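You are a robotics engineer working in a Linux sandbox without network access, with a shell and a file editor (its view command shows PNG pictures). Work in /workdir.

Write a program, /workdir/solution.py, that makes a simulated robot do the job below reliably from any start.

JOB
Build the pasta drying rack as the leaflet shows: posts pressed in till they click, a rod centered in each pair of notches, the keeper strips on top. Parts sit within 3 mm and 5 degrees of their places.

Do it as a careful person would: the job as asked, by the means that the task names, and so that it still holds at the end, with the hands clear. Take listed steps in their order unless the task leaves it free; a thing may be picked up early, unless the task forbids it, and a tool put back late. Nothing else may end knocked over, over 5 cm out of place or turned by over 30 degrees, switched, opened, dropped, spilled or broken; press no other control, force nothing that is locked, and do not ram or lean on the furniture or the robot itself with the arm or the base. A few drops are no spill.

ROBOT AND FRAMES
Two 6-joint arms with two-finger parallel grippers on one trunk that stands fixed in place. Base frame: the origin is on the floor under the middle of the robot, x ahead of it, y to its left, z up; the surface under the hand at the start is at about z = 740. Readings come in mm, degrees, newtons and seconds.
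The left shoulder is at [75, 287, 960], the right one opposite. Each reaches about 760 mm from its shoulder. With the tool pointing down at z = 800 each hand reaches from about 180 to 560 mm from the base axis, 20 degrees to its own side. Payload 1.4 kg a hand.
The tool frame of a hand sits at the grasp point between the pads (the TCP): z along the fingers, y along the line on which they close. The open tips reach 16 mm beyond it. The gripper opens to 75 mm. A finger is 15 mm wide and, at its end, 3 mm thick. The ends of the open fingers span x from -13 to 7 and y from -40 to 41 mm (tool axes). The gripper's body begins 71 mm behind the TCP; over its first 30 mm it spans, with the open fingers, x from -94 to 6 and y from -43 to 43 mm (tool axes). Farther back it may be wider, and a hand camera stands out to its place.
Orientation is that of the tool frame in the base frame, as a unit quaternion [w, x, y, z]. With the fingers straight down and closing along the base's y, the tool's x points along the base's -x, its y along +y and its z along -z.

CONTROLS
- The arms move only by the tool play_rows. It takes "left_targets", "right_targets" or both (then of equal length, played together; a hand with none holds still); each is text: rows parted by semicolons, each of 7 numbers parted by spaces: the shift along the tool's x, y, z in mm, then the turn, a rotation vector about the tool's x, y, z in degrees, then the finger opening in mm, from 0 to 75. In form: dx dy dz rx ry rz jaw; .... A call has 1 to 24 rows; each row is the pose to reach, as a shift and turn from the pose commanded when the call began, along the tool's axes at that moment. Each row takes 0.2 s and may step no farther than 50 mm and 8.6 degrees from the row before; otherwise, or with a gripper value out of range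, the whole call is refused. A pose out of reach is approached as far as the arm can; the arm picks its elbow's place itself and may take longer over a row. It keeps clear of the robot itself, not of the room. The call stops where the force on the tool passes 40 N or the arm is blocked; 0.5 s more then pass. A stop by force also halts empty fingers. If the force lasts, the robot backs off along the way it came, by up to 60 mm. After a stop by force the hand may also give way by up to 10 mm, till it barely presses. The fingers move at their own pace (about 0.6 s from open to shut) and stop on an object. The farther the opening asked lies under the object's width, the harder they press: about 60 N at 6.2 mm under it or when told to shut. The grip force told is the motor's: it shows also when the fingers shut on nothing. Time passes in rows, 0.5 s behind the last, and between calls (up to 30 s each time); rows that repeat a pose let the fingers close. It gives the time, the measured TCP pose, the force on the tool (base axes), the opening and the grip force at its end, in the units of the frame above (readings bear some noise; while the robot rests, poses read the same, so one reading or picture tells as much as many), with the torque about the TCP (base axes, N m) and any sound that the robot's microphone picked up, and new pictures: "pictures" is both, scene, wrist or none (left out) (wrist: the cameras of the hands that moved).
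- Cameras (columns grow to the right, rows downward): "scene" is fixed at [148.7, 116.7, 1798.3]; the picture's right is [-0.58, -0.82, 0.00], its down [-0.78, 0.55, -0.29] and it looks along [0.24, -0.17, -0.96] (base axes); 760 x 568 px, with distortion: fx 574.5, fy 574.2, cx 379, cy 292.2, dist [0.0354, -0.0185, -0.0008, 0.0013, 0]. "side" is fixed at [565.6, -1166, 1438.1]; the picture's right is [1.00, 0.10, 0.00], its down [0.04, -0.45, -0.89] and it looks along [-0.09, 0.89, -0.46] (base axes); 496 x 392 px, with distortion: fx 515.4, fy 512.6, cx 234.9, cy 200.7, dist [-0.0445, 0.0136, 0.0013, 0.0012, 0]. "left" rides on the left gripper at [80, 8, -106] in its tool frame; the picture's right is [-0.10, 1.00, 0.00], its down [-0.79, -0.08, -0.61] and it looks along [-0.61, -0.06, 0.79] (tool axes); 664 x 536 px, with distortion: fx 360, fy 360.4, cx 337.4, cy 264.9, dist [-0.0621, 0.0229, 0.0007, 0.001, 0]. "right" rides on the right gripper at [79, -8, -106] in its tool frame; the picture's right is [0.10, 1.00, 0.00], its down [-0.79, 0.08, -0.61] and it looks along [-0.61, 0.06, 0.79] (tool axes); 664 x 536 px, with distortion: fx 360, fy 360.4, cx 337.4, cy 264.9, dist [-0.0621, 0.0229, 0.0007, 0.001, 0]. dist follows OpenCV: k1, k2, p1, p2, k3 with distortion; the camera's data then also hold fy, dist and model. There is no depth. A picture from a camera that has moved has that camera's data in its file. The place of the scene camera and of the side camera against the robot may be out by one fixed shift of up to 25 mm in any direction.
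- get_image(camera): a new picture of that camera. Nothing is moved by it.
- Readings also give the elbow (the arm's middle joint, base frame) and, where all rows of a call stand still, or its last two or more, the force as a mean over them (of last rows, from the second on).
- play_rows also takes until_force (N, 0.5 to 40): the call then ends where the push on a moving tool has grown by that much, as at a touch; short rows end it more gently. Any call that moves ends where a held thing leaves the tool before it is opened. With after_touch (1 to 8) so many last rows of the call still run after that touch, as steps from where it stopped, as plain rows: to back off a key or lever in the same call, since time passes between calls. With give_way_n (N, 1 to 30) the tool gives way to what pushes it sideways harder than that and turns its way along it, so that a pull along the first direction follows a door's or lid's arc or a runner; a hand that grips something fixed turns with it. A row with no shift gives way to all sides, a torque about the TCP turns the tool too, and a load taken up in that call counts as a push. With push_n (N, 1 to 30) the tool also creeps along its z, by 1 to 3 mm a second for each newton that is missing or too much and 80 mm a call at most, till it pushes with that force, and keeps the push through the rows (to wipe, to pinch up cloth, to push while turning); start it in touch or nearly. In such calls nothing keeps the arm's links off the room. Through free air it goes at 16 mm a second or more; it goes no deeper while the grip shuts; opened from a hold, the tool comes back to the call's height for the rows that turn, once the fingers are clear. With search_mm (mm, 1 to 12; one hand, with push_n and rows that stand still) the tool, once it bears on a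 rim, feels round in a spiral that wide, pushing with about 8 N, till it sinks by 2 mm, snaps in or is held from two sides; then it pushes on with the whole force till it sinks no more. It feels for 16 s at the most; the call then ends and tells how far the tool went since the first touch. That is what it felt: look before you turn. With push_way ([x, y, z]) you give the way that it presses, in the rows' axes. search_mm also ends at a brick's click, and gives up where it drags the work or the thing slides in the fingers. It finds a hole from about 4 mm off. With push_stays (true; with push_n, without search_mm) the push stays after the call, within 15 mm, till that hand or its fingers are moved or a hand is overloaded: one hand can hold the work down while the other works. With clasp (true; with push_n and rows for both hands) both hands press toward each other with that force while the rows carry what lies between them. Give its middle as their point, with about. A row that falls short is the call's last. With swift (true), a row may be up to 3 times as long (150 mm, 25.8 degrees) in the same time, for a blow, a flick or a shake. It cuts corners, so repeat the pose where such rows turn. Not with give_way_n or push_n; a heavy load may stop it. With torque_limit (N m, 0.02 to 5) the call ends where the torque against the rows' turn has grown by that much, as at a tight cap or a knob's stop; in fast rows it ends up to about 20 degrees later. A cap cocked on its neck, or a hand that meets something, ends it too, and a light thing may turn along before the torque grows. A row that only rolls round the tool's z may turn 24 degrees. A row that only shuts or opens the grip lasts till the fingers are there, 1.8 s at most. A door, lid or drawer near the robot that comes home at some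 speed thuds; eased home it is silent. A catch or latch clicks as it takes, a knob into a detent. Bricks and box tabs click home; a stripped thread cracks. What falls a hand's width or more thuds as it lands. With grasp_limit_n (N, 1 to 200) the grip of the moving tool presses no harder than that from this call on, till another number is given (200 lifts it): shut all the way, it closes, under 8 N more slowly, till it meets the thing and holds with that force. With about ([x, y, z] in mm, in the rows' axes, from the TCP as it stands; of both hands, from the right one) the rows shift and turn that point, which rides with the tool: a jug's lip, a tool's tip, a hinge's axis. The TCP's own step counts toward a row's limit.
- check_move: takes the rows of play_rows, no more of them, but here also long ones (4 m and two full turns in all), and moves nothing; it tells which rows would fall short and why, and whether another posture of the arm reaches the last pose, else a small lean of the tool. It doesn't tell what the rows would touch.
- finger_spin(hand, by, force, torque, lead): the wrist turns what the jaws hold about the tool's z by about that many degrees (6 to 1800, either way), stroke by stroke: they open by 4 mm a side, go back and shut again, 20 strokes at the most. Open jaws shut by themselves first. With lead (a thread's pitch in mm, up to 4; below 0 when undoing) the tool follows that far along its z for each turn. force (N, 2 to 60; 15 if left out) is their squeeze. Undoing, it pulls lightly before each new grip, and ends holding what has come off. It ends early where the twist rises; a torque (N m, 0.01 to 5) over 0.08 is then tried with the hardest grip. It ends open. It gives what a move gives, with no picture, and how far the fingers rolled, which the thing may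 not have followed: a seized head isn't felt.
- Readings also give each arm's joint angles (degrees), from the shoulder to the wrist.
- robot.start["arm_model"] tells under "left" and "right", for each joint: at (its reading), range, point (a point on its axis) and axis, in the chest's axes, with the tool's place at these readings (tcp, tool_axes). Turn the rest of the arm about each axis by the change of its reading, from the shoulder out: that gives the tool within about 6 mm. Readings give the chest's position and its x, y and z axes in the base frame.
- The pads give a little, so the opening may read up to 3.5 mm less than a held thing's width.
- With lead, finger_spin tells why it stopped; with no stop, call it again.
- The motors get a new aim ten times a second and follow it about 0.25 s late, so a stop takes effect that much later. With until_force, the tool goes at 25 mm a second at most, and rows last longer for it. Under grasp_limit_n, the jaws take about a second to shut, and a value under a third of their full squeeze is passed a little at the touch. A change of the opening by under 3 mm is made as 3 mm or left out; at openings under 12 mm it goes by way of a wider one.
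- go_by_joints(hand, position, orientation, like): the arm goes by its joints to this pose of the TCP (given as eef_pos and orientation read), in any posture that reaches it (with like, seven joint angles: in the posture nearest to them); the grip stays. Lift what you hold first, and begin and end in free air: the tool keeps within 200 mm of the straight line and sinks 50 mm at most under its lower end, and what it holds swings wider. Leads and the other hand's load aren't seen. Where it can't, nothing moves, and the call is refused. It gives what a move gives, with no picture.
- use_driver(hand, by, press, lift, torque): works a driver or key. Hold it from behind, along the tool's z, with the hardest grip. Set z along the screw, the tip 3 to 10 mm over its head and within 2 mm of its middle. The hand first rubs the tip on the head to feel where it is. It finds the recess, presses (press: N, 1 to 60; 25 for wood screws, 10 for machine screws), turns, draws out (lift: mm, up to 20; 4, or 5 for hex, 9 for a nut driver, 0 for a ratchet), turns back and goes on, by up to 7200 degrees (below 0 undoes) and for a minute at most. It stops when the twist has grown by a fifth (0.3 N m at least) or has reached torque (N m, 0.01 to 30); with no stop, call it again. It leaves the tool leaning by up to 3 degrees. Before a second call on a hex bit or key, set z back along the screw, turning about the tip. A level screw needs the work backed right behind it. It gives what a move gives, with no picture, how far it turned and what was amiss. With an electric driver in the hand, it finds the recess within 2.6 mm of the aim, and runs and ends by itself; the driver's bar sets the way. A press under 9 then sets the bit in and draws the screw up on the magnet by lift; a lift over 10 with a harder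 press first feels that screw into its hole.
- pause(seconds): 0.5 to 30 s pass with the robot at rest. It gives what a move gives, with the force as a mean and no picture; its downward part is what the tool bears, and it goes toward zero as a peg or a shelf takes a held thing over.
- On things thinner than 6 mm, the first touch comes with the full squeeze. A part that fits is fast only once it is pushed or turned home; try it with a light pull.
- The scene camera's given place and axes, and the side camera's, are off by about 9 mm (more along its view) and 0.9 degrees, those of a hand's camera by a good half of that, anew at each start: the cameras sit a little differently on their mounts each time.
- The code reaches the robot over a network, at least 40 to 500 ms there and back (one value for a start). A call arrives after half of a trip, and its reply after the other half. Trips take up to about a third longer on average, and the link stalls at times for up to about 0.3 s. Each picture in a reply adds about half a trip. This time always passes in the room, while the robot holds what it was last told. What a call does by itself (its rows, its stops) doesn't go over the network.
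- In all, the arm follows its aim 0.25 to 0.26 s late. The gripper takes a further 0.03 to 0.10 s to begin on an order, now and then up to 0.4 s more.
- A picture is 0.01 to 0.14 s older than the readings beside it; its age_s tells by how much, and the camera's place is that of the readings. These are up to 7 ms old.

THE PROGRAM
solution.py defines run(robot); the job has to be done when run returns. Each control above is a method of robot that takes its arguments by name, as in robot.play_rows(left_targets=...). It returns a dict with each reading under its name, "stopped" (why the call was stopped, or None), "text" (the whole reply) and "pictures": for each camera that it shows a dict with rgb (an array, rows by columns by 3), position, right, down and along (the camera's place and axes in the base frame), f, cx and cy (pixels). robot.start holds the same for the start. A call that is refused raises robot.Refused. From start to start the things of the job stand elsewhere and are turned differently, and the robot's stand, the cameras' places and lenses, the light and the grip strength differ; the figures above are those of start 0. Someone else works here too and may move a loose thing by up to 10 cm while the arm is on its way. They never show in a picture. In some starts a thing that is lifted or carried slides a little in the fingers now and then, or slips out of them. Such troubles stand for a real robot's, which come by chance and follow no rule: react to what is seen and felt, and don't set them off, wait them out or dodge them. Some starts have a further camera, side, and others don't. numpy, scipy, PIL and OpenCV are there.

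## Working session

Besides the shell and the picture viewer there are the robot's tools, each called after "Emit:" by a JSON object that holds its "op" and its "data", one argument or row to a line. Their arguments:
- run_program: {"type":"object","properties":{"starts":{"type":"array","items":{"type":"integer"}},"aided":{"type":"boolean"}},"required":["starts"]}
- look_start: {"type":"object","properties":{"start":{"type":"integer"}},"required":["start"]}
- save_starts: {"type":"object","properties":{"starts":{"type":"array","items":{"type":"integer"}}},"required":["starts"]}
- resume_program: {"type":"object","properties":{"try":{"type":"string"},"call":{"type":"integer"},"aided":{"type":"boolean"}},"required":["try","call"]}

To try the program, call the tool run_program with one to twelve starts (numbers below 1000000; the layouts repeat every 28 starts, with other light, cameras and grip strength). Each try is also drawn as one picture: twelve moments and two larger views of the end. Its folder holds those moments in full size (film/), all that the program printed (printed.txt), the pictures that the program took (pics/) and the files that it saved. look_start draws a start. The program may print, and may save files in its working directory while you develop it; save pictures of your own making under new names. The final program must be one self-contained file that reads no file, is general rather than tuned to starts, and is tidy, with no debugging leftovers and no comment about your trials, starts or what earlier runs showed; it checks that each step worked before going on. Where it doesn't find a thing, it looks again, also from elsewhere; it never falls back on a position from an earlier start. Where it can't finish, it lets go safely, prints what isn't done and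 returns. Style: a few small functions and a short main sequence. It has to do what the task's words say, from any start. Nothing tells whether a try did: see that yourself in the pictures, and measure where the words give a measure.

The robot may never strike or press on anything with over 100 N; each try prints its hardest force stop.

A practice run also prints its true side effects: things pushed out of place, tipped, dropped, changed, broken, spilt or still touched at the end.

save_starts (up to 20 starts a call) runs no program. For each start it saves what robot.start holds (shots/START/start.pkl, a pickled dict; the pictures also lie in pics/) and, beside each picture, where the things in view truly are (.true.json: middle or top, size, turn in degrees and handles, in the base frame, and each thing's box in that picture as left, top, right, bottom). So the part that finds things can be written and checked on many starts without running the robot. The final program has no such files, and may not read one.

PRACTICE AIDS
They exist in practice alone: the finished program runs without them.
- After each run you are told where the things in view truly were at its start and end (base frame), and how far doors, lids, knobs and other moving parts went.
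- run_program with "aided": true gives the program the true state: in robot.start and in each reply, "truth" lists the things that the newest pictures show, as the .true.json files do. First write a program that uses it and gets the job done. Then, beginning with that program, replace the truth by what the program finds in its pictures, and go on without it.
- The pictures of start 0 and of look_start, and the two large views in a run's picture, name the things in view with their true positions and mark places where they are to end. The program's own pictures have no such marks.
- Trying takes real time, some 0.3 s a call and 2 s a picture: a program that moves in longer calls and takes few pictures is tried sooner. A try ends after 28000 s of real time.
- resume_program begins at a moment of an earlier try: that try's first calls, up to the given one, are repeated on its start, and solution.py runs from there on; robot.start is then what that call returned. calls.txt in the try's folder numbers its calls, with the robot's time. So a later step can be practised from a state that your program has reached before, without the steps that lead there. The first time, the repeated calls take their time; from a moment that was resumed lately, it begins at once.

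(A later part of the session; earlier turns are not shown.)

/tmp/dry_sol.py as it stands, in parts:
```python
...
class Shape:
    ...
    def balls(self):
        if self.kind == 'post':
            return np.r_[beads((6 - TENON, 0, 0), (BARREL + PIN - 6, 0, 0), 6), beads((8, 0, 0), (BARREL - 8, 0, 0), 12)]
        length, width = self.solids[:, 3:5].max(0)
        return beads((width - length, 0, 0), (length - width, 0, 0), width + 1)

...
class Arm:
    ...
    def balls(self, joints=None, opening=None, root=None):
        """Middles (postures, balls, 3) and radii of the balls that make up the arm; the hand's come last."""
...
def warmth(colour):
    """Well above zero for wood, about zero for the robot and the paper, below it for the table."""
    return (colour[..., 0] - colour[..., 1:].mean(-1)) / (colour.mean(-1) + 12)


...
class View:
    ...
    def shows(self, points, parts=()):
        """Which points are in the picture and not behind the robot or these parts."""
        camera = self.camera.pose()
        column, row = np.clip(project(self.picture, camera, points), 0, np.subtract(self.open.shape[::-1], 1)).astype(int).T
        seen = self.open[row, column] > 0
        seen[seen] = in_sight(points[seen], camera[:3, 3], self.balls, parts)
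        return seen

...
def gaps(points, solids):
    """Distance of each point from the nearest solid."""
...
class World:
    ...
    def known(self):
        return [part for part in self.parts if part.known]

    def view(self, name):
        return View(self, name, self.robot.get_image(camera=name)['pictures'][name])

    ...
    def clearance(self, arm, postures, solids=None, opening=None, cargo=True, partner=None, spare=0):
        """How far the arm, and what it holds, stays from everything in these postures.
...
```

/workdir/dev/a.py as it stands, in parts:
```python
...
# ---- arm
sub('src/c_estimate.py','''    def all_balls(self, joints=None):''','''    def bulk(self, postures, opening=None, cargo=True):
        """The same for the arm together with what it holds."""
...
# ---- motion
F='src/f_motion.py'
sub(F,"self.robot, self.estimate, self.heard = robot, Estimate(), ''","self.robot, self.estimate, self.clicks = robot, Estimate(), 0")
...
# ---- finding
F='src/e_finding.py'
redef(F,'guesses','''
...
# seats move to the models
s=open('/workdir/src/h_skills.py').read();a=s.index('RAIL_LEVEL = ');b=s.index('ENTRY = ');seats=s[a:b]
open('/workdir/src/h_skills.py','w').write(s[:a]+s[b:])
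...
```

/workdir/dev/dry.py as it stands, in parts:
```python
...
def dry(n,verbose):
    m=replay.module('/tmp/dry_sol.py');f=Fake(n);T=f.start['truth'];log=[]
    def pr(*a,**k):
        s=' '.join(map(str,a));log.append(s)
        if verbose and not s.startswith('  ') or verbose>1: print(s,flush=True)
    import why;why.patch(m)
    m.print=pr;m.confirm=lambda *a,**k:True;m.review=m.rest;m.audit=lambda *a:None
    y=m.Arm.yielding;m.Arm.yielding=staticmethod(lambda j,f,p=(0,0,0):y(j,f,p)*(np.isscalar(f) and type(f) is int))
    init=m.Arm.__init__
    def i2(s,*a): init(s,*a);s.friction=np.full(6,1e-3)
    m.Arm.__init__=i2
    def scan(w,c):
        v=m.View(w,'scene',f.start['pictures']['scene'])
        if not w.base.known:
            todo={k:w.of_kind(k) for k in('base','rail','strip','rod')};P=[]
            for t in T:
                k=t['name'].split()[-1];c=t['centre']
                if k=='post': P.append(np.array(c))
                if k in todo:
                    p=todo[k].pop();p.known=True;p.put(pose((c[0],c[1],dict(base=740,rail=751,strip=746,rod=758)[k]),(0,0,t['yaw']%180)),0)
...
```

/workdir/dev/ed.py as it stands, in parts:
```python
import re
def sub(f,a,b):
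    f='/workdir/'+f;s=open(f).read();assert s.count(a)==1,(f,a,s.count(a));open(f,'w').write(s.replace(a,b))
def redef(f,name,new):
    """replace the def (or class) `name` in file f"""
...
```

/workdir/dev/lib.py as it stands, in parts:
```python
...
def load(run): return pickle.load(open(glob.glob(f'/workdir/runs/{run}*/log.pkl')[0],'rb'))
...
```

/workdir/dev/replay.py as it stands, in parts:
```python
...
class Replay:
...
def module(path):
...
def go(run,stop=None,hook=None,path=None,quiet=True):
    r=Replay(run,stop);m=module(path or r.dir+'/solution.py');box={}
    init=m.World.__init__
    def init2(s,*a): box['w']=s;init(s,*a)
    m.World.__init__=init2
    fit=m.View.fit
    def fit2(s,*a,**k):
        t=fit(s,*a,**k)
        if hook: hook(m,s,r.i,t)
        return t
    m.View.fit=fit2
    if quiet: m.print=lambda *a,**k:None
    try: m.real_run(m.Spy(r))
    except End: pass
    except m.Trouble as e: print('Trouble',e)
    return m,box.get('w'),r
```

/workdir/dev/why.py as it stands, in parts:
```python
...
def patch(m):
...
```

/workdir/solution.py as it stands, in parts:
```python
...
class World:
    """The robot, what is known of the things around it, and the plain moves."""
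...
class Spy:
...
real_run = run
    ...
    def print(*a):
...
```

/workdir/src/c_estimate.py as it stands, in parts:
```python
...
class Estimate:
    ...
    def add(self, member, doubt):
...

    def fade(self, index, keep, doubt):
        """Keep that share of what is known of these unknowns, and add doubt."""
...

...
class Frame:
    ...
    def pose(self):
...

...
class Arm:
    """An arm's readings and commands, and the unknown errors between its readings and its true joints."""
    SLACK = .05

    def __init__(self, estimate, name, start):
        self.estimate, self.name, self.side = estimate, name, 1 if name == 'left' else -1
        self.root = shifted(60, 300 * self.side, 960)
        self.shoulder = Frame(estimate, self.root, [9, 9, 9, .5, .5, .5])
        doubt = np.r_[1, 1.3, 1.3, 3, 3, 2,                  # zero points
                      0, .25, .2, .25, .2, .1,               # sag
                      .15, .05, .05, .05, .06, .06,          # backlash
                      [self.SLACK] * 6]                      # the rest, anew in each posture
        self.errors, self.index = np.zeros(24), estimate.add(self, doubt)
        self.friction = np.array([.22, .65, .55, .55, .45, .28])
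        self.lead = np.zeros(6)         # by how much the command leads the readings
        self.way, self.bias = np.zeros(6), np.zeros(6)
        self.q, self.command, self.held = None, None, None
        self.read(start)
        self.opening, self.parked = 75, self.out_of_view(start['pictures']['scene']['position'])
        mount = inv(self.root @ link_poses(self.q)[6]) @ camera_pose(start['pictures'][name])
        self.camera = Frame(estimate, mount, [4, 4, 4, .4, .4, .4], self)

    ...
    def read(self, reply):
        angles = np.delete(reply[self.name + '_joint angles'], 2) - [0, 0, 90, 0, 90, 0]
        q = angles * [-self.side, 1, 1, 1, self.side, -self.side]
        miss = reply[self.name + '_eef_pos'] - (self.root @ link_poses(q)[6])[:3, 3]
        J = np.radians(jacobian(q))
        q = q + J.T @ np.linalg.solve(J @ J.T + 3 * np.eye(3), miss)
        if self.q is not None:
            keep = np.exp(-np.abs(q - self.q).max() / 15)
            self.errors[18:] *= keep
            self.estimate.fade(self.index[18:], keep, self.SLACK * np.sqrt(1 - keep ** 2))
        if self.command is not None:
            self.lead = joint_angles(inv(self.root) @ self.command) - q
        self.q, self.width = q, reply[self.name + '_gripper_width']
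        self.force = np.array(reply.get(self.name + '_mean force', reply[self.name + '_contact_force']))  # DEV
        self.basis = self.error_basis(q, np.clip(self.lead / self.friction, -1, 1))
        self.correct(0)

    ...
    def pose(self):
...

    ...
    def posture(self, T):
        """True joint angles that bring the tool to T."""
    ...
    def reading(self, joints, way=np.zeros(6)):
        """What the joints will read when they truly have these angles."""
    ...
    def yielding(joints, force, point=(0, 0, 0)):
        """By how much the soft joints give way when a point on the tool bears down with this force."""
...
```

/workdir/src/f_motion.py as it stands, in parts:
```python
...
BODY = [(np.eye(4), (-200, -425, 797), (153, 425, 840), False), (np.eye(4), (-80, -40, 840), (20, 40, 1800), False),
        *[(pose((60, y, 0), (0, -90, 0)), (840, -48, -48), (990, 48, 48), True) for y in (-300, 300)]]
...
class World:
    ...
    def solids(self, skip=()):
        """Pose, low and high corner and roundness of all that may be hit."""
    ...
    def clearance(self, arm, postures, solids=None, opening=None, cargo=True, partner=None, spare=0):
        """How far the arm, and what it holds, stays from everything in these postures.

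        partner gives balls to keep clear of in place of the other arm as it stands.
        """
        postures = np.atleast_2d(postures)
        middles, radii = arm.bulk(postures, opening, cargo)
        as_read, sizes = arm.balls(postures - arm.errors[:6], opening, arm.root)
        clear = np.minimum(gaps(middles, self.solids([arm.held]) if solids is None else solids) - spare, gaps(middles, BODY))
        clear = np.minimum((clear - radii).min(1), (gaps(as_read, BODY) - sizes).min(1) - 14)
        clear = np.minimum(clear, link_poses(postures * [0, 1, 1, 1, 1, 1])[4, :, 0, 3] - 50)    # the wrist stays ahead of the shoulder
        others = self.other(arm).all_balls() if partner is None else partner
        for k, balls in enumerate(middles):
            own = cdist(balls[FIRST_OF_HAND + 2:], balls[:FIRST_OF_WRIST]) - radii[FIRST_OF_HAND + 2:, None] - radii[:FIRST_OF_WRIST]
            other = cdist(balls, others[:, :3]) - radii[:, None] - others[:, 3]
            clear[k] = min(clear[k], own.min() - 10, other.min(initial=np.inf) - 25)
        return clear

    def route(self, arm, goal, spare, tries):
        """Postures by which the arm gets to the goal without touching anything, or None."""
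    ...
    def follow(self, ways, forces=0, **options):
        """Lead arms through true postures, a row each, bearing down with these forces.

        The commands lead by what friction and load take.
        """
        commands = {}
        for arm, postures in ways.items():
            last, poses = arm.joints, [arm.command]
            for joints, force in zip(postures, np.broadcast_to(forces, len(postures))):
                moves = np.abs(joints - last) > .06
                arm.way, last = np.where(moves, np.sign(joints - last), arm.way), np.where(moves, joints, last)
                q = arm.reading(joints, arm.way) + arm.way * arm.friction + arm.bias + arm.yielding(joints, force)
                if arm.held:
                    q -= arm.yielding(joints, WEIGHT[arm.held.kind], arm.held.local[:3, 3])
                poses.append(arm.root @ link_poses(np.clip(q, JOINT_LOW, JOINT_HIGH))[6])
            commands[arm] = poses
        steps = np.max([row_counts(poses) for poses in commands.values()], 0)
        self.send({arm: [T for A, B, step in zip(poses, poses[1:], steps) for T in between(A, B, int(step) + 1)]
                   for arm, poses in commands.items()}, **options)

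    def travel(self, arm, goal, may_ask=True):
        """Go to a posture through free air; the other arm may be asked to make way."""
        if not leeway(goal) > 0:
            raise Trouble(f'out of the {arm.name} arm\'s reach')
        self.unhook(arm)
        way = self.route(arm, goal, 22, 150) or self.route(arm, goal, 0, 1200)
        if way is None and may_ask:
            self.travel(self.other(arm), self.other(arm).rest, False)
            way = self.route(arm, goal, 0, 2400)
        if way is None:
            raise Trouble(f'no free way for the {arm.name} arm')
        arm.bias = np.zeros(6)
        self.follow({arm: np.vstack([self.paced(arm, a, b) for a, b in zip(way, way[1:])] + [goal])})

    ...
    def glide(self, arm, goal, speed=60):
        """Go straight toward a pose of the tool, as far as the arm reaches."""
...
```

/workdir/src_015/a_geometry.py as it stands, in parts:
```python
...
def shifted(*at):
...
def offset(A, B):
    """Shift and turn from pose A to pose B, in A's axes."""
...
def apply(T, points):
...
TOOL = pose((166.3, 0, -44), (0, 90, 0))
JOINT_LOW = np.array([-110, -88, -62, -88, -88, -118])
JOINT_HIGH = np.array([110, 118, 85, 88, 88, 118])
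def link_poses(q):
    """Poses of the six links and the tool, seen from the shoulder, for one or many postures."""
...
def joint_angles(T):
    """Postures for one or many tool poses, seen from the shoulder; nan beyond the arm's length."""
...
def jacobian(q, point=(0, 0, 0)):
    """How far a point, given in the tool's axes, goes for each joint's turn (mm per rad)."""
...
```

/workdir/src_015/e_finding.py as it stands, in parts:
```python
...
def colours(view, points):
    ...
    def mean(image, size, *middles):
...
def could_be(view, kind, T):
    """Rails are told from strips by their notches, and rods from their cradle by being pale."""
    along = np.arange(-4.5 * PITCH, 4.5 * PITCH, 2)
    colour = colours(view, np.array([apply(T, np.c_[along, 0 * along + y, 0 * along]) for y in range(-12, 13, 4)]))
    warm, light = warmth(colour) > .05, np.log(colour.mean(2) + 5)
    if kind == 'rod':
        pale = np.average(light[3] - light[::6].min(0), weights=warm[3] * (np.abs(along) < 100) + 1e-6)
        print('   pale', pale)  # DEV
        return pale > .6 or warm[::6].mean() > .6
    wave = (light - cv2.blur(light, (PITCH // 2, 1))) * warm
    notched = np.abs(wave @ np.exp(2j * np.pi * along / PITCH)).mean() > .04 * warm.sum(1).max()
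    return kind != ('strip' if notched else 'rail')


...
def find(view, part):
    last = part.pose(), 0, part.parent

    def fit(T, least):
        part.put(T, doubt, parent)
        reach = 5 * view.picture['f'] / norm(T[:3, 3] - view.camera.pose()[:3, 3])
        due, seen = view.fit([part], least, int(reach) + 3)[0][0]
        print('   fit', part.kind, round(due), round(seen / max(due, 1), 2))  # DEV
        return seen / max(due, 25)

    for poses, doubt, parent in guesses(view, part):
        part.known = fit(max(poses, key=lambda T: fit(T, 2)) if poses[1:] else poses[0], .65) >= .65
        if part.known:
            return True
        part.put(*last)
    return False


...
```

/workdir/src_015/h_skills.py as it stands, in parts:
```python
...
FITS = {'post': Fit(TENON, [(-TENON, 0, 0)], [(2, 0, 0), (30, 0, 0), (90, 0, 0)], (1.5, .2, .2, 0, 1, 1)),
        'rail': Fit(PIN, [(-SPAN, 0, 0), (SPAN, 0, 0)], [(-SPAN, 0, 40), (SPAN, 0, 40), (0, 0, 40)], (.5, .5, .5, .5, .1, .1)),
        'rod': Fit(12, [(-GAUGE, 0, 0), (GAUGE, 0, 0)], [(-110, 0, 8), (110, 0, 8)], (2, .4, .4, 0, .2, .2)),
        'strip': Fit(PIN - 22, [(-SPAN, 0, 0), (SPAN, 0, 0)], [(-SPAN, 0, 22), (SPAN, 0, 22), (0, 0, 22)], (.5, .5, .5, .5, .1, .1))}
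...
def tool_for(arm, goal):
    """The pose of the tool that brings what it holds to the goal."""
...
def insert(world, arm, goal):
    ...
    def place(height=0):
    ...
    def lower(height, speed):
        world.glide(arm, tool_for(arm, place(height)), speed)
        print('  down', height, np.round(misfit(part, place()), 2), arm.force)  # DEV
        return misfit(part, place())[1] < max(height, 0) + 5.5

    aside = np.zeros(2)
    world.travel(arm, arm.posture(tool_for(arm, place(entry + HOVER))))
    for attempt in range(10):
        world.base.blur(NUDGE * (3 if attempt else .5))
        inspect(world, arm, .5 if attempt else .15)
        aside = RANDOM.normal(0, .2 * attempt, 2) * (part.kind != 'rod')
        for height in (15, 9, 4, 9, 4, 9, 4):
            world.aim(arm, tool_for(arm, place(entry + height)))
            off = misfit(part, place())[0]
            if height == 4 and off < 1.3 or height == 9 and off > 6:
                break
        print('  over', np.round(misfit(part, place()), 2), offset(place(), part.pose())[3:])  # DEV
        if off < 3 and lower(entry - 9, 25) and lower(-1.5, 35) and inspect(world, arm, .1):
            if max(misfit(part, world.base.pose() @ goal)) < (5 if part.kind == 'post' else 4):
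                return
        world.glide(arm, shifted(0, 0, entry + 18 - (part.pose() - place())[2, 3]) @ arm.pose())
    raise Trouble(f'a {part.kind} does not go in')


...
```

```bash
cd /workdir/dev; export PYTHONPATH=$PYTHONPATH:/workdir/dev; cat > /tmp/e.py <<'E'
from ed import *
f='src/c_estimate.py'
sub(f,"""    SLACK = .05
""","""    SLACK = .05
    PLAY = np.array([.15, .06, .02, .02, .04, .03])         # half of each joint's backlash
""")
sub(f,""".15, .05, .05, .05, .06, .06,          # backlash""",""".05, .03, .03, .03, .04, .04,          # backlash""")
sub(f,"""        self.errors, self.index = np.zeros(24), estimate.add(self, doubt)
        self.friction = np.array([.22, .65, .55, .55, .45, .28])
        self.lead = np.zeros(6)         # by how much the command leads the readings
        self.way, self.bias = np.zeros(6), np.zeros(6)
""","""        self.errors, self.index = np.r_[np.zeros(12), -self.PLAY, np.zeros(6)], estimate.add(self, doubt)
        self.flank = np.zeros(6)        # where the motors stand in their backlash, from -1 to 1
        self.bias = np.zeros(6)         # added to the commands, going by the last miss
""")
sub(f,"""            self.estimate.fade(self.index[18:], keep, self.SLACK * np.sqrt(1 - keep ** 2))
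        if self.command is not None:
            self.lead = joint_angles(inv(self.root) @ self.command) - q
""","""            self.estimate.fade(self.index[18:], keep, self.SLACK * np.sqrt(1 - keep ** 2))
            pull = (joint_angles(inv(self.root) @ self.command) - q) / self.friction(q) if self.command is not None else 0
            slight = np.abs(q - self.q) < 2 * self.PLAY + .1
            self.flank = np.clip(np.where(slight, self.flank + (q - self.q) / self.PLAY, 1.3 * pull), -1, 1)
""")
sub(f,"""self.error_basis(q, np.clip(self.lead / self.friction, -1, 1))""","""self.error_basis(q, self.flank)""")
redef(f,'error_basis',"""
    def error_basis(q, flank):
        weight = -jacobian(q, HAND_MIDDLE)[2] / [1, 400, 300, 120, 60, 20]
        return np.c_[np.eye(6), np.diag(weight), np.diag(flank), np.eye(6)]

    @staticmethod
    def friction(q):
        \"\"\"By how much each joint trails its command; it grows with the load.\"\"\"
        return [.24, .01, .26, .54, .37, .37] + np.abs(jacobian(q, HAND_MIDDLE)[2]) * [0, .0022, .0008, .0006, .0045, 0]
""")
redef(f,'reading',"""
    def order(self, joints, way):
        \"\"\"What to command for these true angles, reached turning this way; where the way is 0, the joint is left slack.\"\"\"
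        return joints - self.error_basis(joints, way) @ self.errors + way * (self.friction(joints) + way * self.bias)
""")
sub('src/a_geometry.py',"JOINT_LOW =","HAND_MIDDLE = -35, 0, -110\nJOINT_LOW =")
f='src/f_motion.py'
sub(f,"""            last, poses = arm.joints, [arm.command]
""","""            last, way, poses = arm.joints, np.zeros(6), [arm.command]
""")
sub(f,"""                arm.way, last = np.where(moves, np.sign(joints - last), arm.way), np.where(moves, joints, last)
                q = arm.reading(joints, arm.way) + arm.way * arm.friction + arm.bias + arm.yielding(joints, force)
""","""                way, last = np.where(moves, np.sign(joints - last), way), np.where(moves, joints, last)
                q = arm.order(joints, way) + arm.yielding(joints, force)
""")
redef(f,'aim','''
    def aim(self, arm, goal, points=((0, 0, 16),)):
        """Glide through free air, and learn from what is missed.

        Each joint that moves adds its own scatter, so those that steer sideways rest if these points of the tool allow it.
        """
        before, target = arm.joints, arm.posture(goal)
        plain = arm.shoulder.local @ link_poses(np.where([1, 0, 0, 0, 1, 1], before, target))[6]
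        if norm(apply(plain, points) - apply(goal, points), axis=1).max() < .8 and norm(offset(plain, goal)[3:]) < .8:
            goal, target = plain, arm.posture(plain)
        self.glide(arm, goal)
        miss = np.clip(np.nan_to_num(target - arm.joints), -.8, .8)
        arm.bias = np.where(np.abs(target - before) > .1, (arm.bias + miss) / 2, arm.bias / 2)
''')
f='src/h_skills.py'
sub(f,"""        world.glide(arm, tool_for(arm, place(height)), speed)
""","""        world.glide(arm, shifted(0, 0, height - (part.pose() - place())[2, 3]) @ arm.pose(), speed)
""")
sub(f,"""            world.aim(arm, tool_for(arm, place(entry + height)))
""","""            world.aim(arm, tool_for(arm, place(entry + height)), apply(part.local, FITS[part.kind].ends))
""")
sub(f,"for height in (15, 9, 4, 9, 4, 9, 4):","for height in (15, *(9, 4) * 4):")
sub(f,"""        world.glide(arm, shifted(0, 0, entry + 18 - (part.pose() - place())[2, 3]) @ arm.pose())
""","""        lower(entry + 18, 60)
""")
sub(f,"""< (5 if part.kind == 'post' else 4):""","""< {'post': 5, 'rod': 1.6}.get(part.kind, 4):""")
sub('dev/dry.py',"""    init=m.Arm.__init__
    def i2(s,*a): init(s,*a);s.friction=np.full(6,1e-3)
    m.Arm.__init__=i2
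""","""    m.Arm.friction=staticmethod(lambda q:np.full(6,1e-3));m.Arm.PLAY=np.full(6,1e-4)
""")
E
python /tmp/e.py; grep -n "bias" ../src/*.py; sed -n '/\[45[0-9] /,$p' ../runs/015_start53/dev.txt | cut -c1-160 | head -40
```

```text
../src/c_estimate.py:89:        self.bias = np.zeros(6)         # added to the commands, going by the last miss
../src/c_estimate.py:155:        return joints - self.error_basis(joints, way) @ self.errors + way * (self.friction(joints) + way * self.bias)
../src/f_motion.py:183:        arm.bias = np.zeros(6)
../src/f_motion.py:212:        arm.bias = np.where(np.abs(target - before) > .1, (arm.bias + miss) / 2, arm.bias / 2)
../src/h_skills.py:75:    arm.held, arm.bias = None, np.zeros(6)
../src/i_building.py:112:                arm.bias += .6 * (arm.posture(way[-1] @ grip) - arm.joints)
../src/i_building.py:117:            plan.arm.bias = np.zeros(6)
[452 676]    fit base 45 1.0
[452 676]   sits post 0.84 -0.79 True
[452 676]   sits post 1.64 0.52 True
[452 676]   sits post 0.29 1.43 True
[452 676] fill post [-160.  -62.] right 2.5 [175.   0.   0.] [-0.64  0.   -0.77] t 675.5
[452 676]   watch left 523 4.6
[456 700] fill: no free way for the right arm
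[456 700]   sits post 0.84 -0.79 True
[456 700]   sits post 1.64 0.52 True
[456 700]   sits post 0.29 1.43 True
[456 700] fill post [-160.  -62.] right 3.6 [175.   0.   0.] [-0.64  0.   -0.77] t 699.9
[456 700]   watch left 285 4.1
[460 741] fill: no free way for the right arm
[460 741]   sits post 0.84 -0.79 True
[460 741]   sits post 1.64 0.52 True
[460 741]   sits post 0.29 1.43 True
[460 741] fill post [-160.  -62.] right 5.1 [175.   0.   0.] [-0.64  0.   -0.77] t 741.2
[460 741]   watch left 136 4.2
[464 781] fill: no free way for the right arm
[464 781]   sits post 0.84 -0.79 True
[464 781]   sits post 1.64 0.52 True
[464 781]   sits post 0.29 1.43 True
[464 781] fill post [-160.  -62.] right 6.2 [175.   0.   0.] [-0.57  0.   -0.82] t 780.6
[464 781]   watch left 588 4.3
[468 819] fill: no free way for the right arm
[468 819]   sits post 0.84 -0.79 True
[468 819]   sits post 1.64 0.52 True
[468 819]   sits post 0.29 1.43 True
[468 819] fill post [-160.  -62.] right 6.9 [155.   0.   0.] [-0.64  0.   -0.77] t 819.3
[468 819]   watch left 225 4.4
[472 854] fill: no free way for the right arm
[472 854]   sits post 0.84 -0.79 True
[472 854]   sits post 1.64 0.52 True
[472 854]   sits post 0.29 1.43 True
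[472 854] fill post [-160.  -62.] right 7.9 [175.   0.   0.] [-0.57  0.   -0.82] t 853.6
[472 854]   watch left 128 4.1
[476 892] fill: no free way for the right arm
[476 892] Not done: 1 posts to place, 2 rails to place, 9 rods to place, 2 strips to place, posts to press in
```

```bash
cd /workdir/dev; export PYTHONPATH=$PYTHONPATH:/workdir/dev OMP_NUM_THREADS=1 OPENBLAS_NUM_THREADS=1; cat > rwhy.py <<'E'
"""rwhy.py run stop : replay with the reasons of failed routes; leaves m,w for -i"""
import replay,sys,why,numpy as np,pickle
r=replay.Replay(sys.argv[1],int(sys.argv[2]));m=replay.module(r.dir+'/solution.py');why.patch(m);m.print=lambda *a,**k:None
box={};init=m.World.__init__
def i2(s,*a): box['w']=s;init(s,*a)
m.World.__init__=i2
try: m.real_run(m.Spy(r))
except replay.End: pass
w=box['w']
for p in w.parts: print(p.kind,p.known,p.seat is not None,p.pose()[:3,3],p.pose()[:3,0])
print({k:(v[0][:3,3],v[1],v[2]) for k,v in w.fixtures.items()})
E
time python rwhy.py 015_start53 458; sed -n '/\[43[0-9] /,/\[452 /p' ../runs/015_start53/dev.txt | cut -c1-160; python - <<'E'
import cv2
im=cv2.imread('/workdir/runs/015_start53/film.png');print(im.shape)
E
```

```text
   NOROUTE right ['install', 'pick', 'grasp', 'travel'] [-44. -45.  33.  60.  -1.   0.] body:5(0) own:49(0) right:112(83) -> [ 11.  24. -11.  28.  -3.   2.] body:37(0) post5:40(90) own:49(0)
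   NOROUTE right ['install', 'pick', 'grasp', 'travel'] [-44. -45.  33.  60.  -1.   0.] body:5(0) own:49(0) right:112(83) -> [ 11.  24. -11.  28.  -3.   2.] body:37(0) post5:40(90) own:49(0)
base True False [345.19 160.71 739.69] [-0.03  1.    0.  ]
holder True False [ 552.25 -201.24  739.85] [ 0.99  0.13 -0.  ]
post True True [277.37 319.08 766.27] [ 0. -0.  1.]
post True True [288.32  -2.32 766.51] [0.   0.04 1.  ]
post True True [401.86 322.59 768.21] [ 0.01 -0.01  1.  ]
post True False [ 656.71 -187.96  764.  ] [-0.  0.  1.]
rail True False [463.69 469.29 775.11] [-1.    0.05  0.  ]
strip True False [453.25 -73.64 745.77] [ 1.    0.01 -0.  ]
rail True False [227.91 -77.38 752.11] [-0.08  1.    0.  ]
strip True False [ 438.4  -325.78  745.65] [-0.99  0.14  0.  ]
rod True False [607.94 531.38 758.19] [ 0.05  1.   -0.  ]
rod True False [570.68 533.36 758.08] [ 0.05  1.   -0.  ]
rod True False [362.91 543.99 758.07] [ 0.05  1.   -0.  ]
rod True False [538.07 535.17 758.05] [ 0.05  1.   -0.  ]
rod True False [327.93 545.7  757.71] [ 0.05  1.   -0.  ]
rod True False [398.03 542.32 758.06] [ 0.05  1.   -0.  ]
rod True False [503.04 537.03 758.08] [ 0.05  1.   -0.  ]
rod True False [432.92 540.56 758.21] [ 0.05  1.   -0.  ]
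rod True False [465.68 538.92 758.1 ] [ 0.05  1.   -0.  ]
{'table': (array([0., 0., 0.]), (-500, -1500, 0), (1500, 1500, 740)), 'back': (array([0., 0., 0.]), (np.float64(881.0), -1500, 0), (1500, 1500, 2000)), 'left': (array([0., 0., 0.]), (np.float64(185.0), np.float64(749.0), 0), (1500, 1500, 2000)), 'right': (array([0., 0., 0.]), (np.float64(185.0), -1500, 0), (1500, np.float64(-451.0), 890)), 'leaflet': (array([630.5, 167. , 740. ]), (0, np.float32(-220.64722), 0), (150, np.float32(220.64722), 330)), ('batten', -75): (array([454.4 , 519.13, 758.  ]), (-87, -165, -18), (-63, 165, -4)), ('batten', 75): (array([454.4 , 519.13, 758.  ]), (63, -165, -18), (87, 165, -4))}
[430 642]   confirm post ('left', 'right', 'scene') [[127, 123], [67, 37], [18, 15]] [131. 121.]
[430 642]   in hand [179.05   0.31  -4.59] [-0.25 -0.01 -0.97] 19.7
[437 652]   over [ 1.92 18.58] [ 0.03  0.42 -0.05]
[438 654]   down 7 [0.36 8.71] [ 0.4 -0.4  2. ]
[439 656]   down -1.5 [1.68 0.49] [1.8 0.7 1.7]
[442 656]   confirm post ('left', 'right', 'scene') [[118, 115], [67, 38], [17, 16]] [105. 101.]
[442 656]   in hand [175.9    0.35  -5.97] [-0.25 -0.01 -0.97] 19.7
[447 661]   confirm post ('left', 'right', 'scene') [[129, 127], [105, 0], [26, 24]] [189.  98.]
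[447 661]   confirm post ('left', 'right', 'scene') [[129, 127], [105, 0], [26, 24]] [187.  98.]
[447 661]   confirm post ('left', 'right', 'scene') [[129, 127], [104, 0], [26, 24]] [188.  98.]
[447 661]   sits post 0.29 1.41 True
[452 676]    fit base 45 1.0
(1000, 1280, 3)
real	1m35.456s
user	1m35.424s
sys	0m1.545s
```

View /workdir/runs/015_start53/film.png

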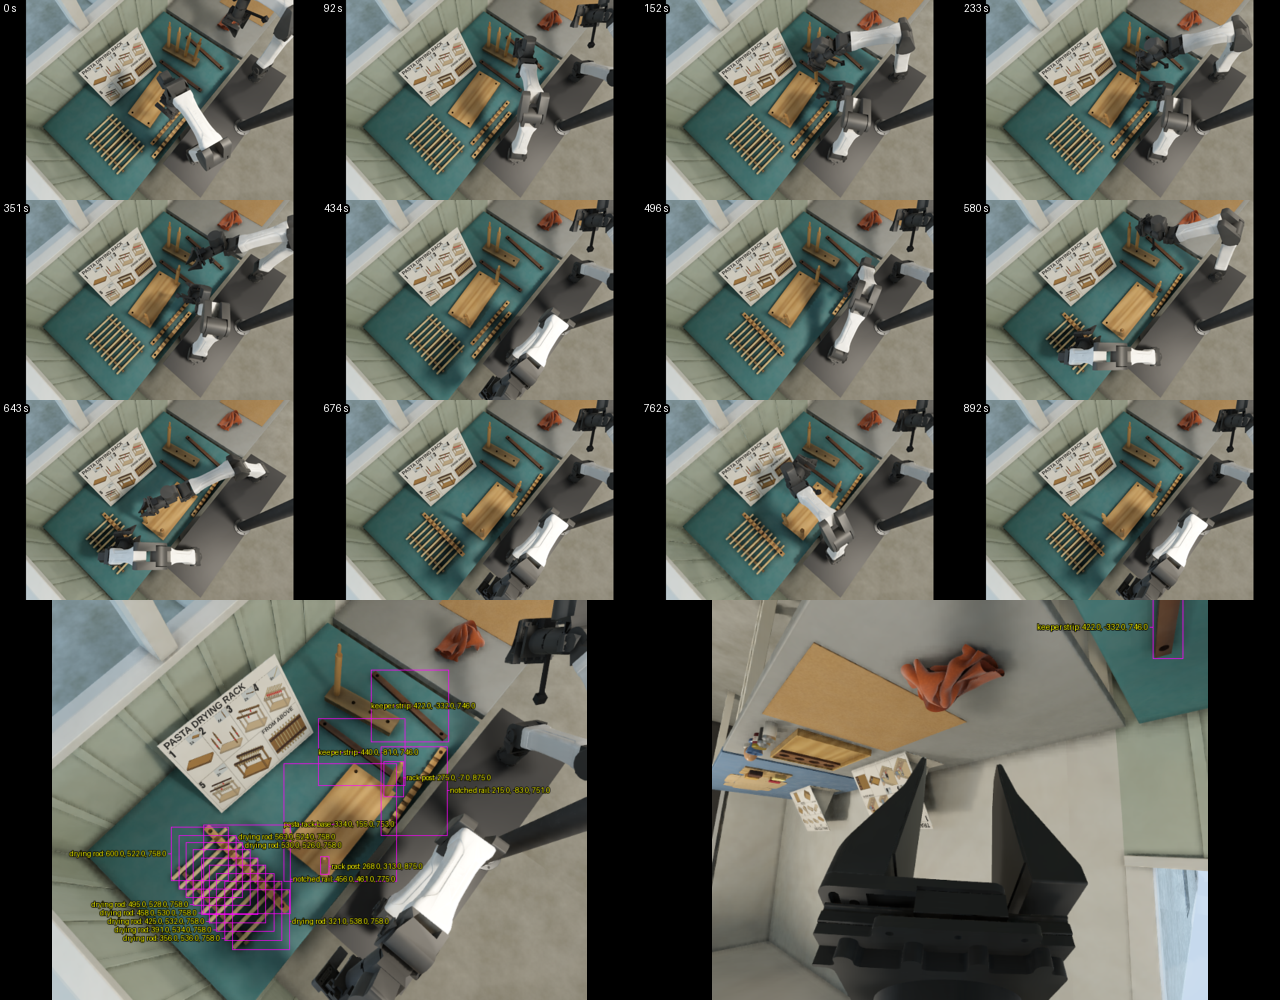

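```bash
cd /workdir/dev; export PYTHONPATH=$PYTHONPATH:/workdir/dev OMP_NUM_THREADS=1 OPENBLAS_NUM_THREADS=1; cat rwhy.py | head -8 > /tmp/r.py; cat >> /tmp/r.py <<'E'
w=box['w'];arm=w.arms['right'];goal=np.array([11,24,-11,28,-3,2.])
print(arm.joints,arm.q,arm.errors[:6],w.arms['left'].joints)
for q in np.linspace(arm.joints,goal,25):
    a,s=arm.balls(q-arm.errors[:6],None,arm.root);g=(m.gaps(a,m.BODY)-s)[0]
    print(q.round(),w.clearance(arm,q),g.min().round(1),g.argmin(),why.why(m,w,arm,q))
E
python /tmp/r.py 015_start53 456
```

```text
   NOROUTE right ['install', 'pick', 'grasp', 'travel'] [-44. -45.  33.  60.  -1.   0.] body:5(0) own:49(0) right:112(83) -> [ 11.  24. -11.  28.  -3.   2.] body:37(0) post5:40(90) own:49(0)
[-43.89 -45.29  33.33  59.63  -0.8    0.38] [-43.99 -44.12  37.29  50.81   0.41   3.  ] [-0.1  -1.66 -4.72  9.02 -1.09 -2.68] [ 52.47 -24.88  18.22  52.18 -16.9  -18.95]
[-44. -45.  33.  60.  -1.   0.] [16.51] 45.0 45 body:5(0) own:49(0) right:111(83)
[-42. -42.  31.  58.  -1.   0.] [16.86] 48.5 0 body:5(0) own:49(0) right:117(83)
[-39. -40.  30.  57.  -1.   1.] [17.92] 51.3 0 body:6(0) own:49(0) right:122(83)
[-37. -37.  28.  56.  -1.   1.] [19.66] 54.2 0 body:8(0) own:49(0) right:127(83)
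[-35. -34.  26.  54.  -1.   1.] [22.01] 57.3 0 body:10(0) own:49(0) right:131(83)
[-32. -31.  24.  53.  -1.   1.] [24.92] 60.6 0 body:13(0) own:49(0) right:135(83)
[-30. -28.  22.  52.  -1.   1.] [28.29] 63.9 0 body:16(0) own:49(0) right:138(83)
[-28. -25.  20.  50.  -1.   1.] [31.8] 67.2 0 body:20(0) own:49(0) right:141(83)
[-26. -22.  19.  49.  -2.   1.] [34.98] 70.2 0 body:23(0) own:49(0) right:143(83)
[-23. -19.  17.  48.  -2.   1.] [37.79] 72.7 0 body:26(0) own:49(0) right:144(83)
[-21. -16.  15.  46.  -2.   1.] [40.23] 74.9 0 body:28(0) own:49(0) right:146(83)
[-19. -14.  13.  45.  -2.   1.] [42.31] 76.7 0 body:30(0) own:49(0) right:147(83)
[-16. -11.  11.  44.  -2.   1.] [44.01] 78.1 0 body:32(0) own:49(0) right:148(83)
[-14.  -8.   9.  42.  -2.   1.] [45.32] 79.1 0 body:33(0) own:49(0) right:149(83)
[-12.  -5.   7.  41.  -2.   1.] [46.25] 79.8 0 body:34(0) own:49(0) right:150(83)
[-10.  -2.   6.  40.  -2.   1.] [46.79] 80.0 0 body:35(0) own:49(0) right:153(83)
[-7.  1.  4. 39. -2.  1.] [46.94] 79.8 0 body:35(0) own:49(0) right:156(83)
[-5.  4.  2. 37. -2.  2.] [46.7] 79.3 0 body:35(0) own:49(0) right:161(83)
[-3.  7.  0. 36. -2.  2.] [46.16] 78.4 0 body:34(0) own:49(0) post5:157(54)
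[-0. 10. -2. 35. -3.  2.] [45.86] 77.1 0 body:34(0) own:49(0) post5:134(54)
[ 2. 12. -4. 33. -3.  2.] [45.88] 75.7 0 body:34(0) own:49(0) post5:110(54)
[ 4. 15. -5. 32. -3.  2.] [46.22] 74.5 0 body:34(0) own:49(0) post5:87(54)
[ 6. 18. -7. 31. -3.  2.] [46.88] 73.4 0 body:35(0) own:49(0) post5:65(54)
[ 9. 21. -9. 29. -3.  2.] [47.84] 72.4 0 body:36(0) post5:49(54) own:49(0)
[ 11.  24. -11.  28.  -3.   2.] [41.08] 71.5 0 body:37(0) post5:41(90) own:49(0)
```

```bash
cd /workdir/dev; export PYTHONPATH=$PYTHONPATH:/workdir/dev OMP_NUM_THREADS=1 OPENBLAS_NUM_THREADS=1; cat > /tmp/e.py <<'E'
from ed import *
f='src/f_motion.py'
sub(f,"""        clear = np.minimum(gaps(middles, self.solids([arm.held]) if solids is None else solids) - spare, gaps(middles, BODY))
        clear = np.minimum((clear - radii).min(1), (gaps(as_read, BODY) - sizes).min(1) - 14)
""","""        clear = np.minimum(gaps(middles, self.solids([arm.held]) if solids is None else solids) - spare, gaps(middles, BODY))
        clear = np.minimum((clear - radii)[:, 1:].min(1), (gaps(as_read, BODY) - sizes)[:, 1:].min(1) - 14)
""")
sub(f,"""            way = self.route(arm, goal, 0, 2400)
""","""            way = self.route(arm, goal, 0, 1200) or self.route(arm, goal, -9, 2400)
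""")
E
python /tmp/e.py; grep -n "" ../runs/015_start42/dev.txt | head -70 | cut -c1-130; python det.py 015_start42 | tail -60
```

```text
1:[7 13]    peak 2.07 [465.   182.07 760.  ] 96
2:[7 13]    fit base 131 0.78
3:[7 13]    peak 1.82 [ 465.65 -184.27  760.  ] 14
4:[7 13]    fit holder 54 0.64
5:[7 13]    fit post 32 0.01
6:[7 13]    fit post 28 0.24
7:[7 13]    fit post 38 0.04
8:[7 13]    fit post 33 0.03
9:[7 13]    peak 1.79 [302.93 252.   751.  ] 88
10:[7 13]    peak 1.79 [ 227. -262.  751.] 90
11:[7 13]    peak 1.77 [236.6  290.21 751.  ] 94
12:[7 13]    peak 1.77 [523.53 -52.73 751.  ] 8
13:[7 13]    peak 1.75 [353.77 -73.55 751.  ] 8
14:[7 13]    peak 1.75 [218.29 -93.   751.  ] 94
15:[7 13]    peak 1.73 [296.86  78.11 751.  ] 88
16:[7 13]    peak 1.72 [245.75 116.43 751.  ] 94
17:[7 13]    peak 1.6 [572. 509. 751.] 90
18:[7 13]    peak 1.58 [ 599.07 -180.4   751.  ] 150
19:[7 13]    peak 1.53 [466.1  505.09 751.  ] 92
20:[7 13]    peak 1.52 [288.21 498.32 751.  ] 94
21:[7 13]    peak 1.52 [536. 509. 751.] 90
22:[7 13]    peak 1.5 [324.14 530.15 751.  ] 92
23:[7 13]    peak 1.48 [361.27 498.43 751.  ] 92
24:[7 13]    peak 1.47 [501.11 507.19 751.  ] 94
25:[7 13]    peak 1.38 [431. 503. 751.] 90
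26:[7 13]    peak 1.35 [ 511.91 -199.37  751.  ] 150
27:[7 13]    peak 1.24 [ 414.96 -216.55  751.  ] 158
28:[7 13]    fit post 65 0.75
29:[7 13]    fit post 65 0.75
30:[7 13]    fit post 65 0.75
31:[7 13]    fit post 32 0.01
32:[7 13]    fit post 28 0.24
33:[7 13]    fit post 38 0.04
34:[7 13]    fit post 34 0.03
35:[7 13]    peak 1.79 [ 227. -262.  751.] 90
36:[7 13]    peak 1.78 [236.6  290.21 751.  ] 94
37:[7 13]    peak 1.77 [523.53 -52.73 751.  ] 8
38:[7 13]    peak 1.76 [353.35 -70.58 751.  ] 8
39:[7 13]    peak 1.74 [218.29 -93.   751.  ] 94
40:[7 13]    peak 1.72 [245.75 116.43 751.  ] 94
41:[7 13]    peak 1.62 [296.  77. 751.] 90
42:[7 13]    peak 1.6 [572. 509. 751.] 90
43:[7 13]    peak 1.58 [ 599.07 -180.4   751.  ] 150
44:[7 13]    peak 1.52 [466.1  505.09 751.  ] 92
45:[7 13]    peak 1.52 [536. 509. 751.] 90
46:[7 13]    peak 1.51 [288.16 528.9  751.  ] 92
47:[7 13]    peak 1.49 [324.14 530.15 751.  ] 92
48:[7 13]    peak 1.48 [361.27 498.43 751.  ] 92
49:[7 13]    peak 1.47 [501.11 507.19 751.  ] 94
50:[7 13]    peak 1.38 [431. 503. 751.] 90
51:[7 13]    peak 1.34 [ 511.91 -199.37  751.  ] 150
52:[7 13]    peak 1.24 [ 414.96 -216.55  751.  ] 158
53:[7 13]    fit post 69 0.7
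54:[7 13]    fit post 69 0.67
55:[7 13]    fit post 69 0.7
56:[7 13]    fit post 33 0.01
57:[7 13]    fit post 28 0.24
58:[7 13]    fit post 39 0.05
59:[7 13]    fit post 34 0.03
60:[7 13]    peak 1.78 [236.39 293.2  751.  ] 94
61:[7 13]    peak 1.77 [522.6  -50.19 751.  ] 6
62:[7 13]    peak 1.76 [355.83 -70.73 751.  ] 6
63:[7 13]    peak 1.72 [245.75 116.43 751.  ] 94
64:[7 13]    peak 1.61 [296.  77. 751.] 90
65:[7 13]    peak 1.58 [218.08 -90.01 751.  ] 94
66:[7 13]    peak 1.57 [ 596.47 -178.9   751.  ] 150
67:[7 13]    peak 1.57 [575. 512. 751.] 90
68:[7 13]    peak 1.53 [291.2  498.53 751.  ] 94
69:[7 13]    peak 1.52 [464.95 538.07 751.  ] 92
70:[7 13]    peak 1.5 [536. 509. 751.] 90
   peak 1.89 [324.66 515.16 758.  ] 92
   peak 1.88 [501.55 521.34 758.  ] 92
   peak 1.88 [532.98 524.46 758.  ] 94
   peak 1.87 [360.64 516.42 758.  ] 92
   peak 1.71 [393.62 517.57 758.  ] 92
   peak 1.63 [426.6  518.72 758.  ] 92
   peak 1.26 [ 574.96 -180.89  758.  ] 158
   pale 1.2409893784784092
   fit rod 60 1.0
   peak 1.91 [501.45 524.34 758.  ] 92
   peak 1.9 [291.68 514.01 758.  ] 92
   peak 1.88 [534.43 525.49 758.  ] 92
   peak 1.88 [324.66 515.16 758.  ] 92
   peak 1.87 [360.64 516.42 758.  ] 92
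   peak 1.68 [393.51 520.57 758.  ] 92
   peak 1.62 [426.49 521.72 758.  ] 92
   peak 1.27 [ 576.09 -178.11  758.  ] 158
   pale 1.2063411125416346
   fit rod 60 1.0
   peak 1.89 [291.57 517.01 758.  ] 92
   peak 1.88 [534.43 525.49 758.  ] 92
   peak 1.87 [360.53 519.42 758.  ] 92
   peak 1.86 [324.55 518.16 758.  ] 92
   peak 1.68 [393.51 520.57 758.  ] 92
   peak 1.61 [426.49 521.72 758.  ] 92
   peak 1.28 [ 576.09 -178.11  758.  ] 158
   peak 1.2 [384.24 442.2  758.  ] 2
   pale 1.2498119391065894
   fit rod 61 1.0
   peak 1.88 [534.32 528.49 758.  ] 92
   peak 1.87 [360.53 519.42 758.  ] 92
   peak 1.86 [324.55 518.16 758.  ] 92
   peak 1.66 [393.41 523.57 758.  ] 92
   peak 1.61 [426.49 521.72 758.  ] 92
   peak 1.27 [ 576.09 -178.11  758.  ] 158
   pale 1.1867662467813638
   fit rod 59 1.0
   peak 1.85 [324.55 518.16 758.  ] 92
   peak 1.84 [360.43 522.42 758.  ] 92
   peak 1.65 [396.41 523.67 758.  ] 92
   peak 1.59 [426.39 524.72 758.  ] 92
   peak 1.26 [ 577.21 -175.33  758.  ] 158
   pale 1.3503369312819247
   fit rod 60 1.0
   peak 1.85 [360.43 522.42 758.  ] 92
   peak 1.65 [396.41 523.67 758.  ] 92
   peak 1.59 [426.39 524.72 758.  ] 92
   peak 1.26 [ 577.21 -175.33  758.  ] 158
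   pale 1.3093364614169314
   fit rod 60 1.0
   peak 1.64 [393.41 523.57 758.  ] 92
   peak 1.6 [426.39 524.72 758.  ] 92
   peak 1.26 [ 577.21 -175.33  758.  ] 158
   pale 1.6430566051092403
   fit rod 60 1.0
   peak 1.6 [426.39 524.72 758.  ] 92
   peak 1.26 [ 574.43 -174.21  758.  ] 158
   pale 1.5005995998312676
   fit rod 60 1.0
015_start42 16s shift [ 2.13 26.15] missing  -holder bad [] pale []
```

View /workdir/pics/m.png

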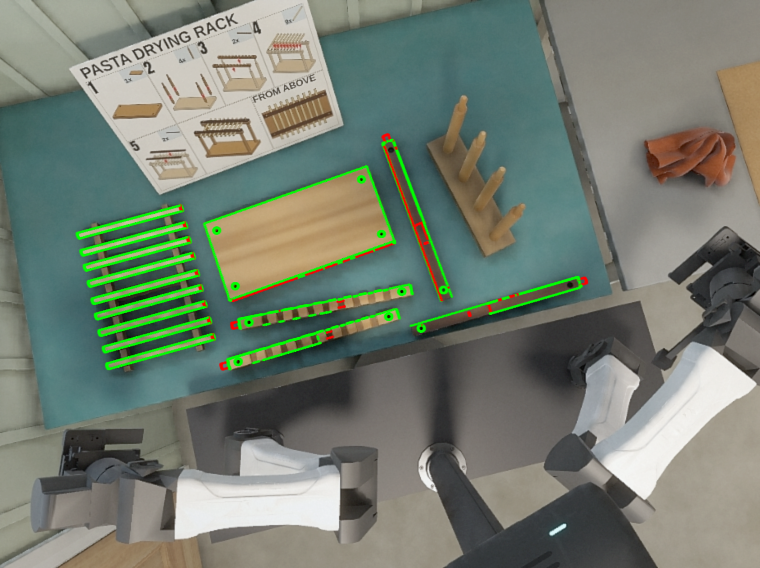

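```bash
cd /workdir/runs; for k in holder base post rail strip rod; do echo $k $(for d in 01[345]_*; do grep -h "fit $k" $d/dev.txt 2>/dev/null | awk '$2+0<30{print $NF}'; done | sort -n | awk '{a[NR]=$1} END{for(i=1;i<=NR;i+=(NR>40?int(NR/30):1)) printf "%s ",a[i]}'); done; cd ../dev; export PYTHONPATH=$PYTHONPATH:/workdir/dev OMP_NUM_THREADS=1 OPENBLAS_NUM_THREADS=1; cat > /tmp/e.py <<'E'
from ed import *
f='src/e_finding.py'
sub(f,'''    """Rails are told from strips by their notches, and rods from their cradle by being pale."""
''','''    """Posts are told from longer bars by their ends, rods from their cradle by being pale, rails from strips by their notches."""
''')
sub(f,"""    if kind == 'rod':
        pale""","""    if kind == 'post':
        ends = np.array([apply(T, np.c_[way * np.arange(145, 175, 3), np.zeros((10, 2))]) for way in (1, -1)])
        return all(((warmth(colours(view, end[None])[0]) > 0) & view.shows(end - 12 * Z, view.world.known())).mean() < .6 for end in ends)
    if kind == 'rod':
        pale""")
sub(f,"""    last = part.pose(), 0, part.parent
""","""    last, enough = (part.pose(), 0, part.parent), .5 if part.kind == 'holder' else .65     # posts hide some of the holder
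""")
sub(f,"else poses[0], .65) >= .65","else poses[0], enough) >= enough")
E
python /tmp/e.py; python det.py 015_start42 | grep -v peak | head -30
```

```text
holder 0.64 0.68 0.7 0.78 0.8 0.81 0.82 0.83 0.83 0.85 0.86 0.86 0.87 0.87 0.87 0.87 0.88
base 0.75 0.78 0.89 0.91 0.92 0.99 0.99 0.99 1.0 1.0 1.0 1.0 1.0 1.0 1.0 1.0 1.0
post 0.01 0.01 0.03 0.04 0.24 0.24 0.7 0.73 0.75 0.76 0.86 0.88 0.89 0.91 0.91 0.92 0.93 0.93 0.93 0.94 0.95 0.95 0.95 0.96 0.96 0.96 0.96 0.97 0.97 0.98 0.99
rail 0.78 0.79 0.79 0.79 0.8 0.8 0.81 0.81 0.82 0.83 0.84 0.86 0.87 0.9 0.91 0.93 0.97 0.97 0.98 0.99 0.99 1.0 1.0 1.0 1.0 1.0 1.0 1.0 1.0 1.0 1.0 1.0 1.0 1.0
strip 0.91 0.93 0.94 0.94 0.95 0.95 0.95 0.96 0.97 0.97 0.97 0.97 0.98 0.98 0.98 0.98 0.98 0.98 0.98 0.98 0.98 0.99 0.99 0.99 0.99 0.99 0.99 0.99 0.99 1.0 1.0 1.0 1.0 1.0
rod 0.67 0.95 0.97 0.98 0.99 0.99 0.99 1.0 1.0 1.0 1.0 1.0 1.0 1.0 1.0 1.0 1.0 1.0 1.0 1.0 1.0 1.0 1.0 1.0 1.0 1.0 1.0 1.0 1.0 1.0 1.0 1.0 1.0 1.0 1.0 1.0 1.0
   fit base 131 0.78
   fit holder 54 0.64
   fit post 32 0.84
   fit post 34 0.92
   fit post 36 0.93
   fit post 38 0.93
   fit rail 81 1.0
   fit rail 82 1.0
   fit strip 84 0.98
   fit strip 62 0.96
   pale 1.0895262962004744
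   fit rod 59 1.0
   pale 1.315304965127511
   fit rod 60 0.99
   pale 1.2789539782369657
   fit rod 61 1.0
   pale 1.2938277337220199
   fit rod 59 1.0
   pale 1.2386519417979034
   fit rod 60 1.0
   pale 1.335658080128159
   fit rod 60 1.0
   pale 1.3447009042264766
   fit rod 60 1.0
   pale 1.6510338084071263
   fit rod 60 1.0
   pale 1.4159734546242821
   fit rod 60 1.0
015_start42 13s shift [ 1.5  24.15] missing  bad [] pale []
```

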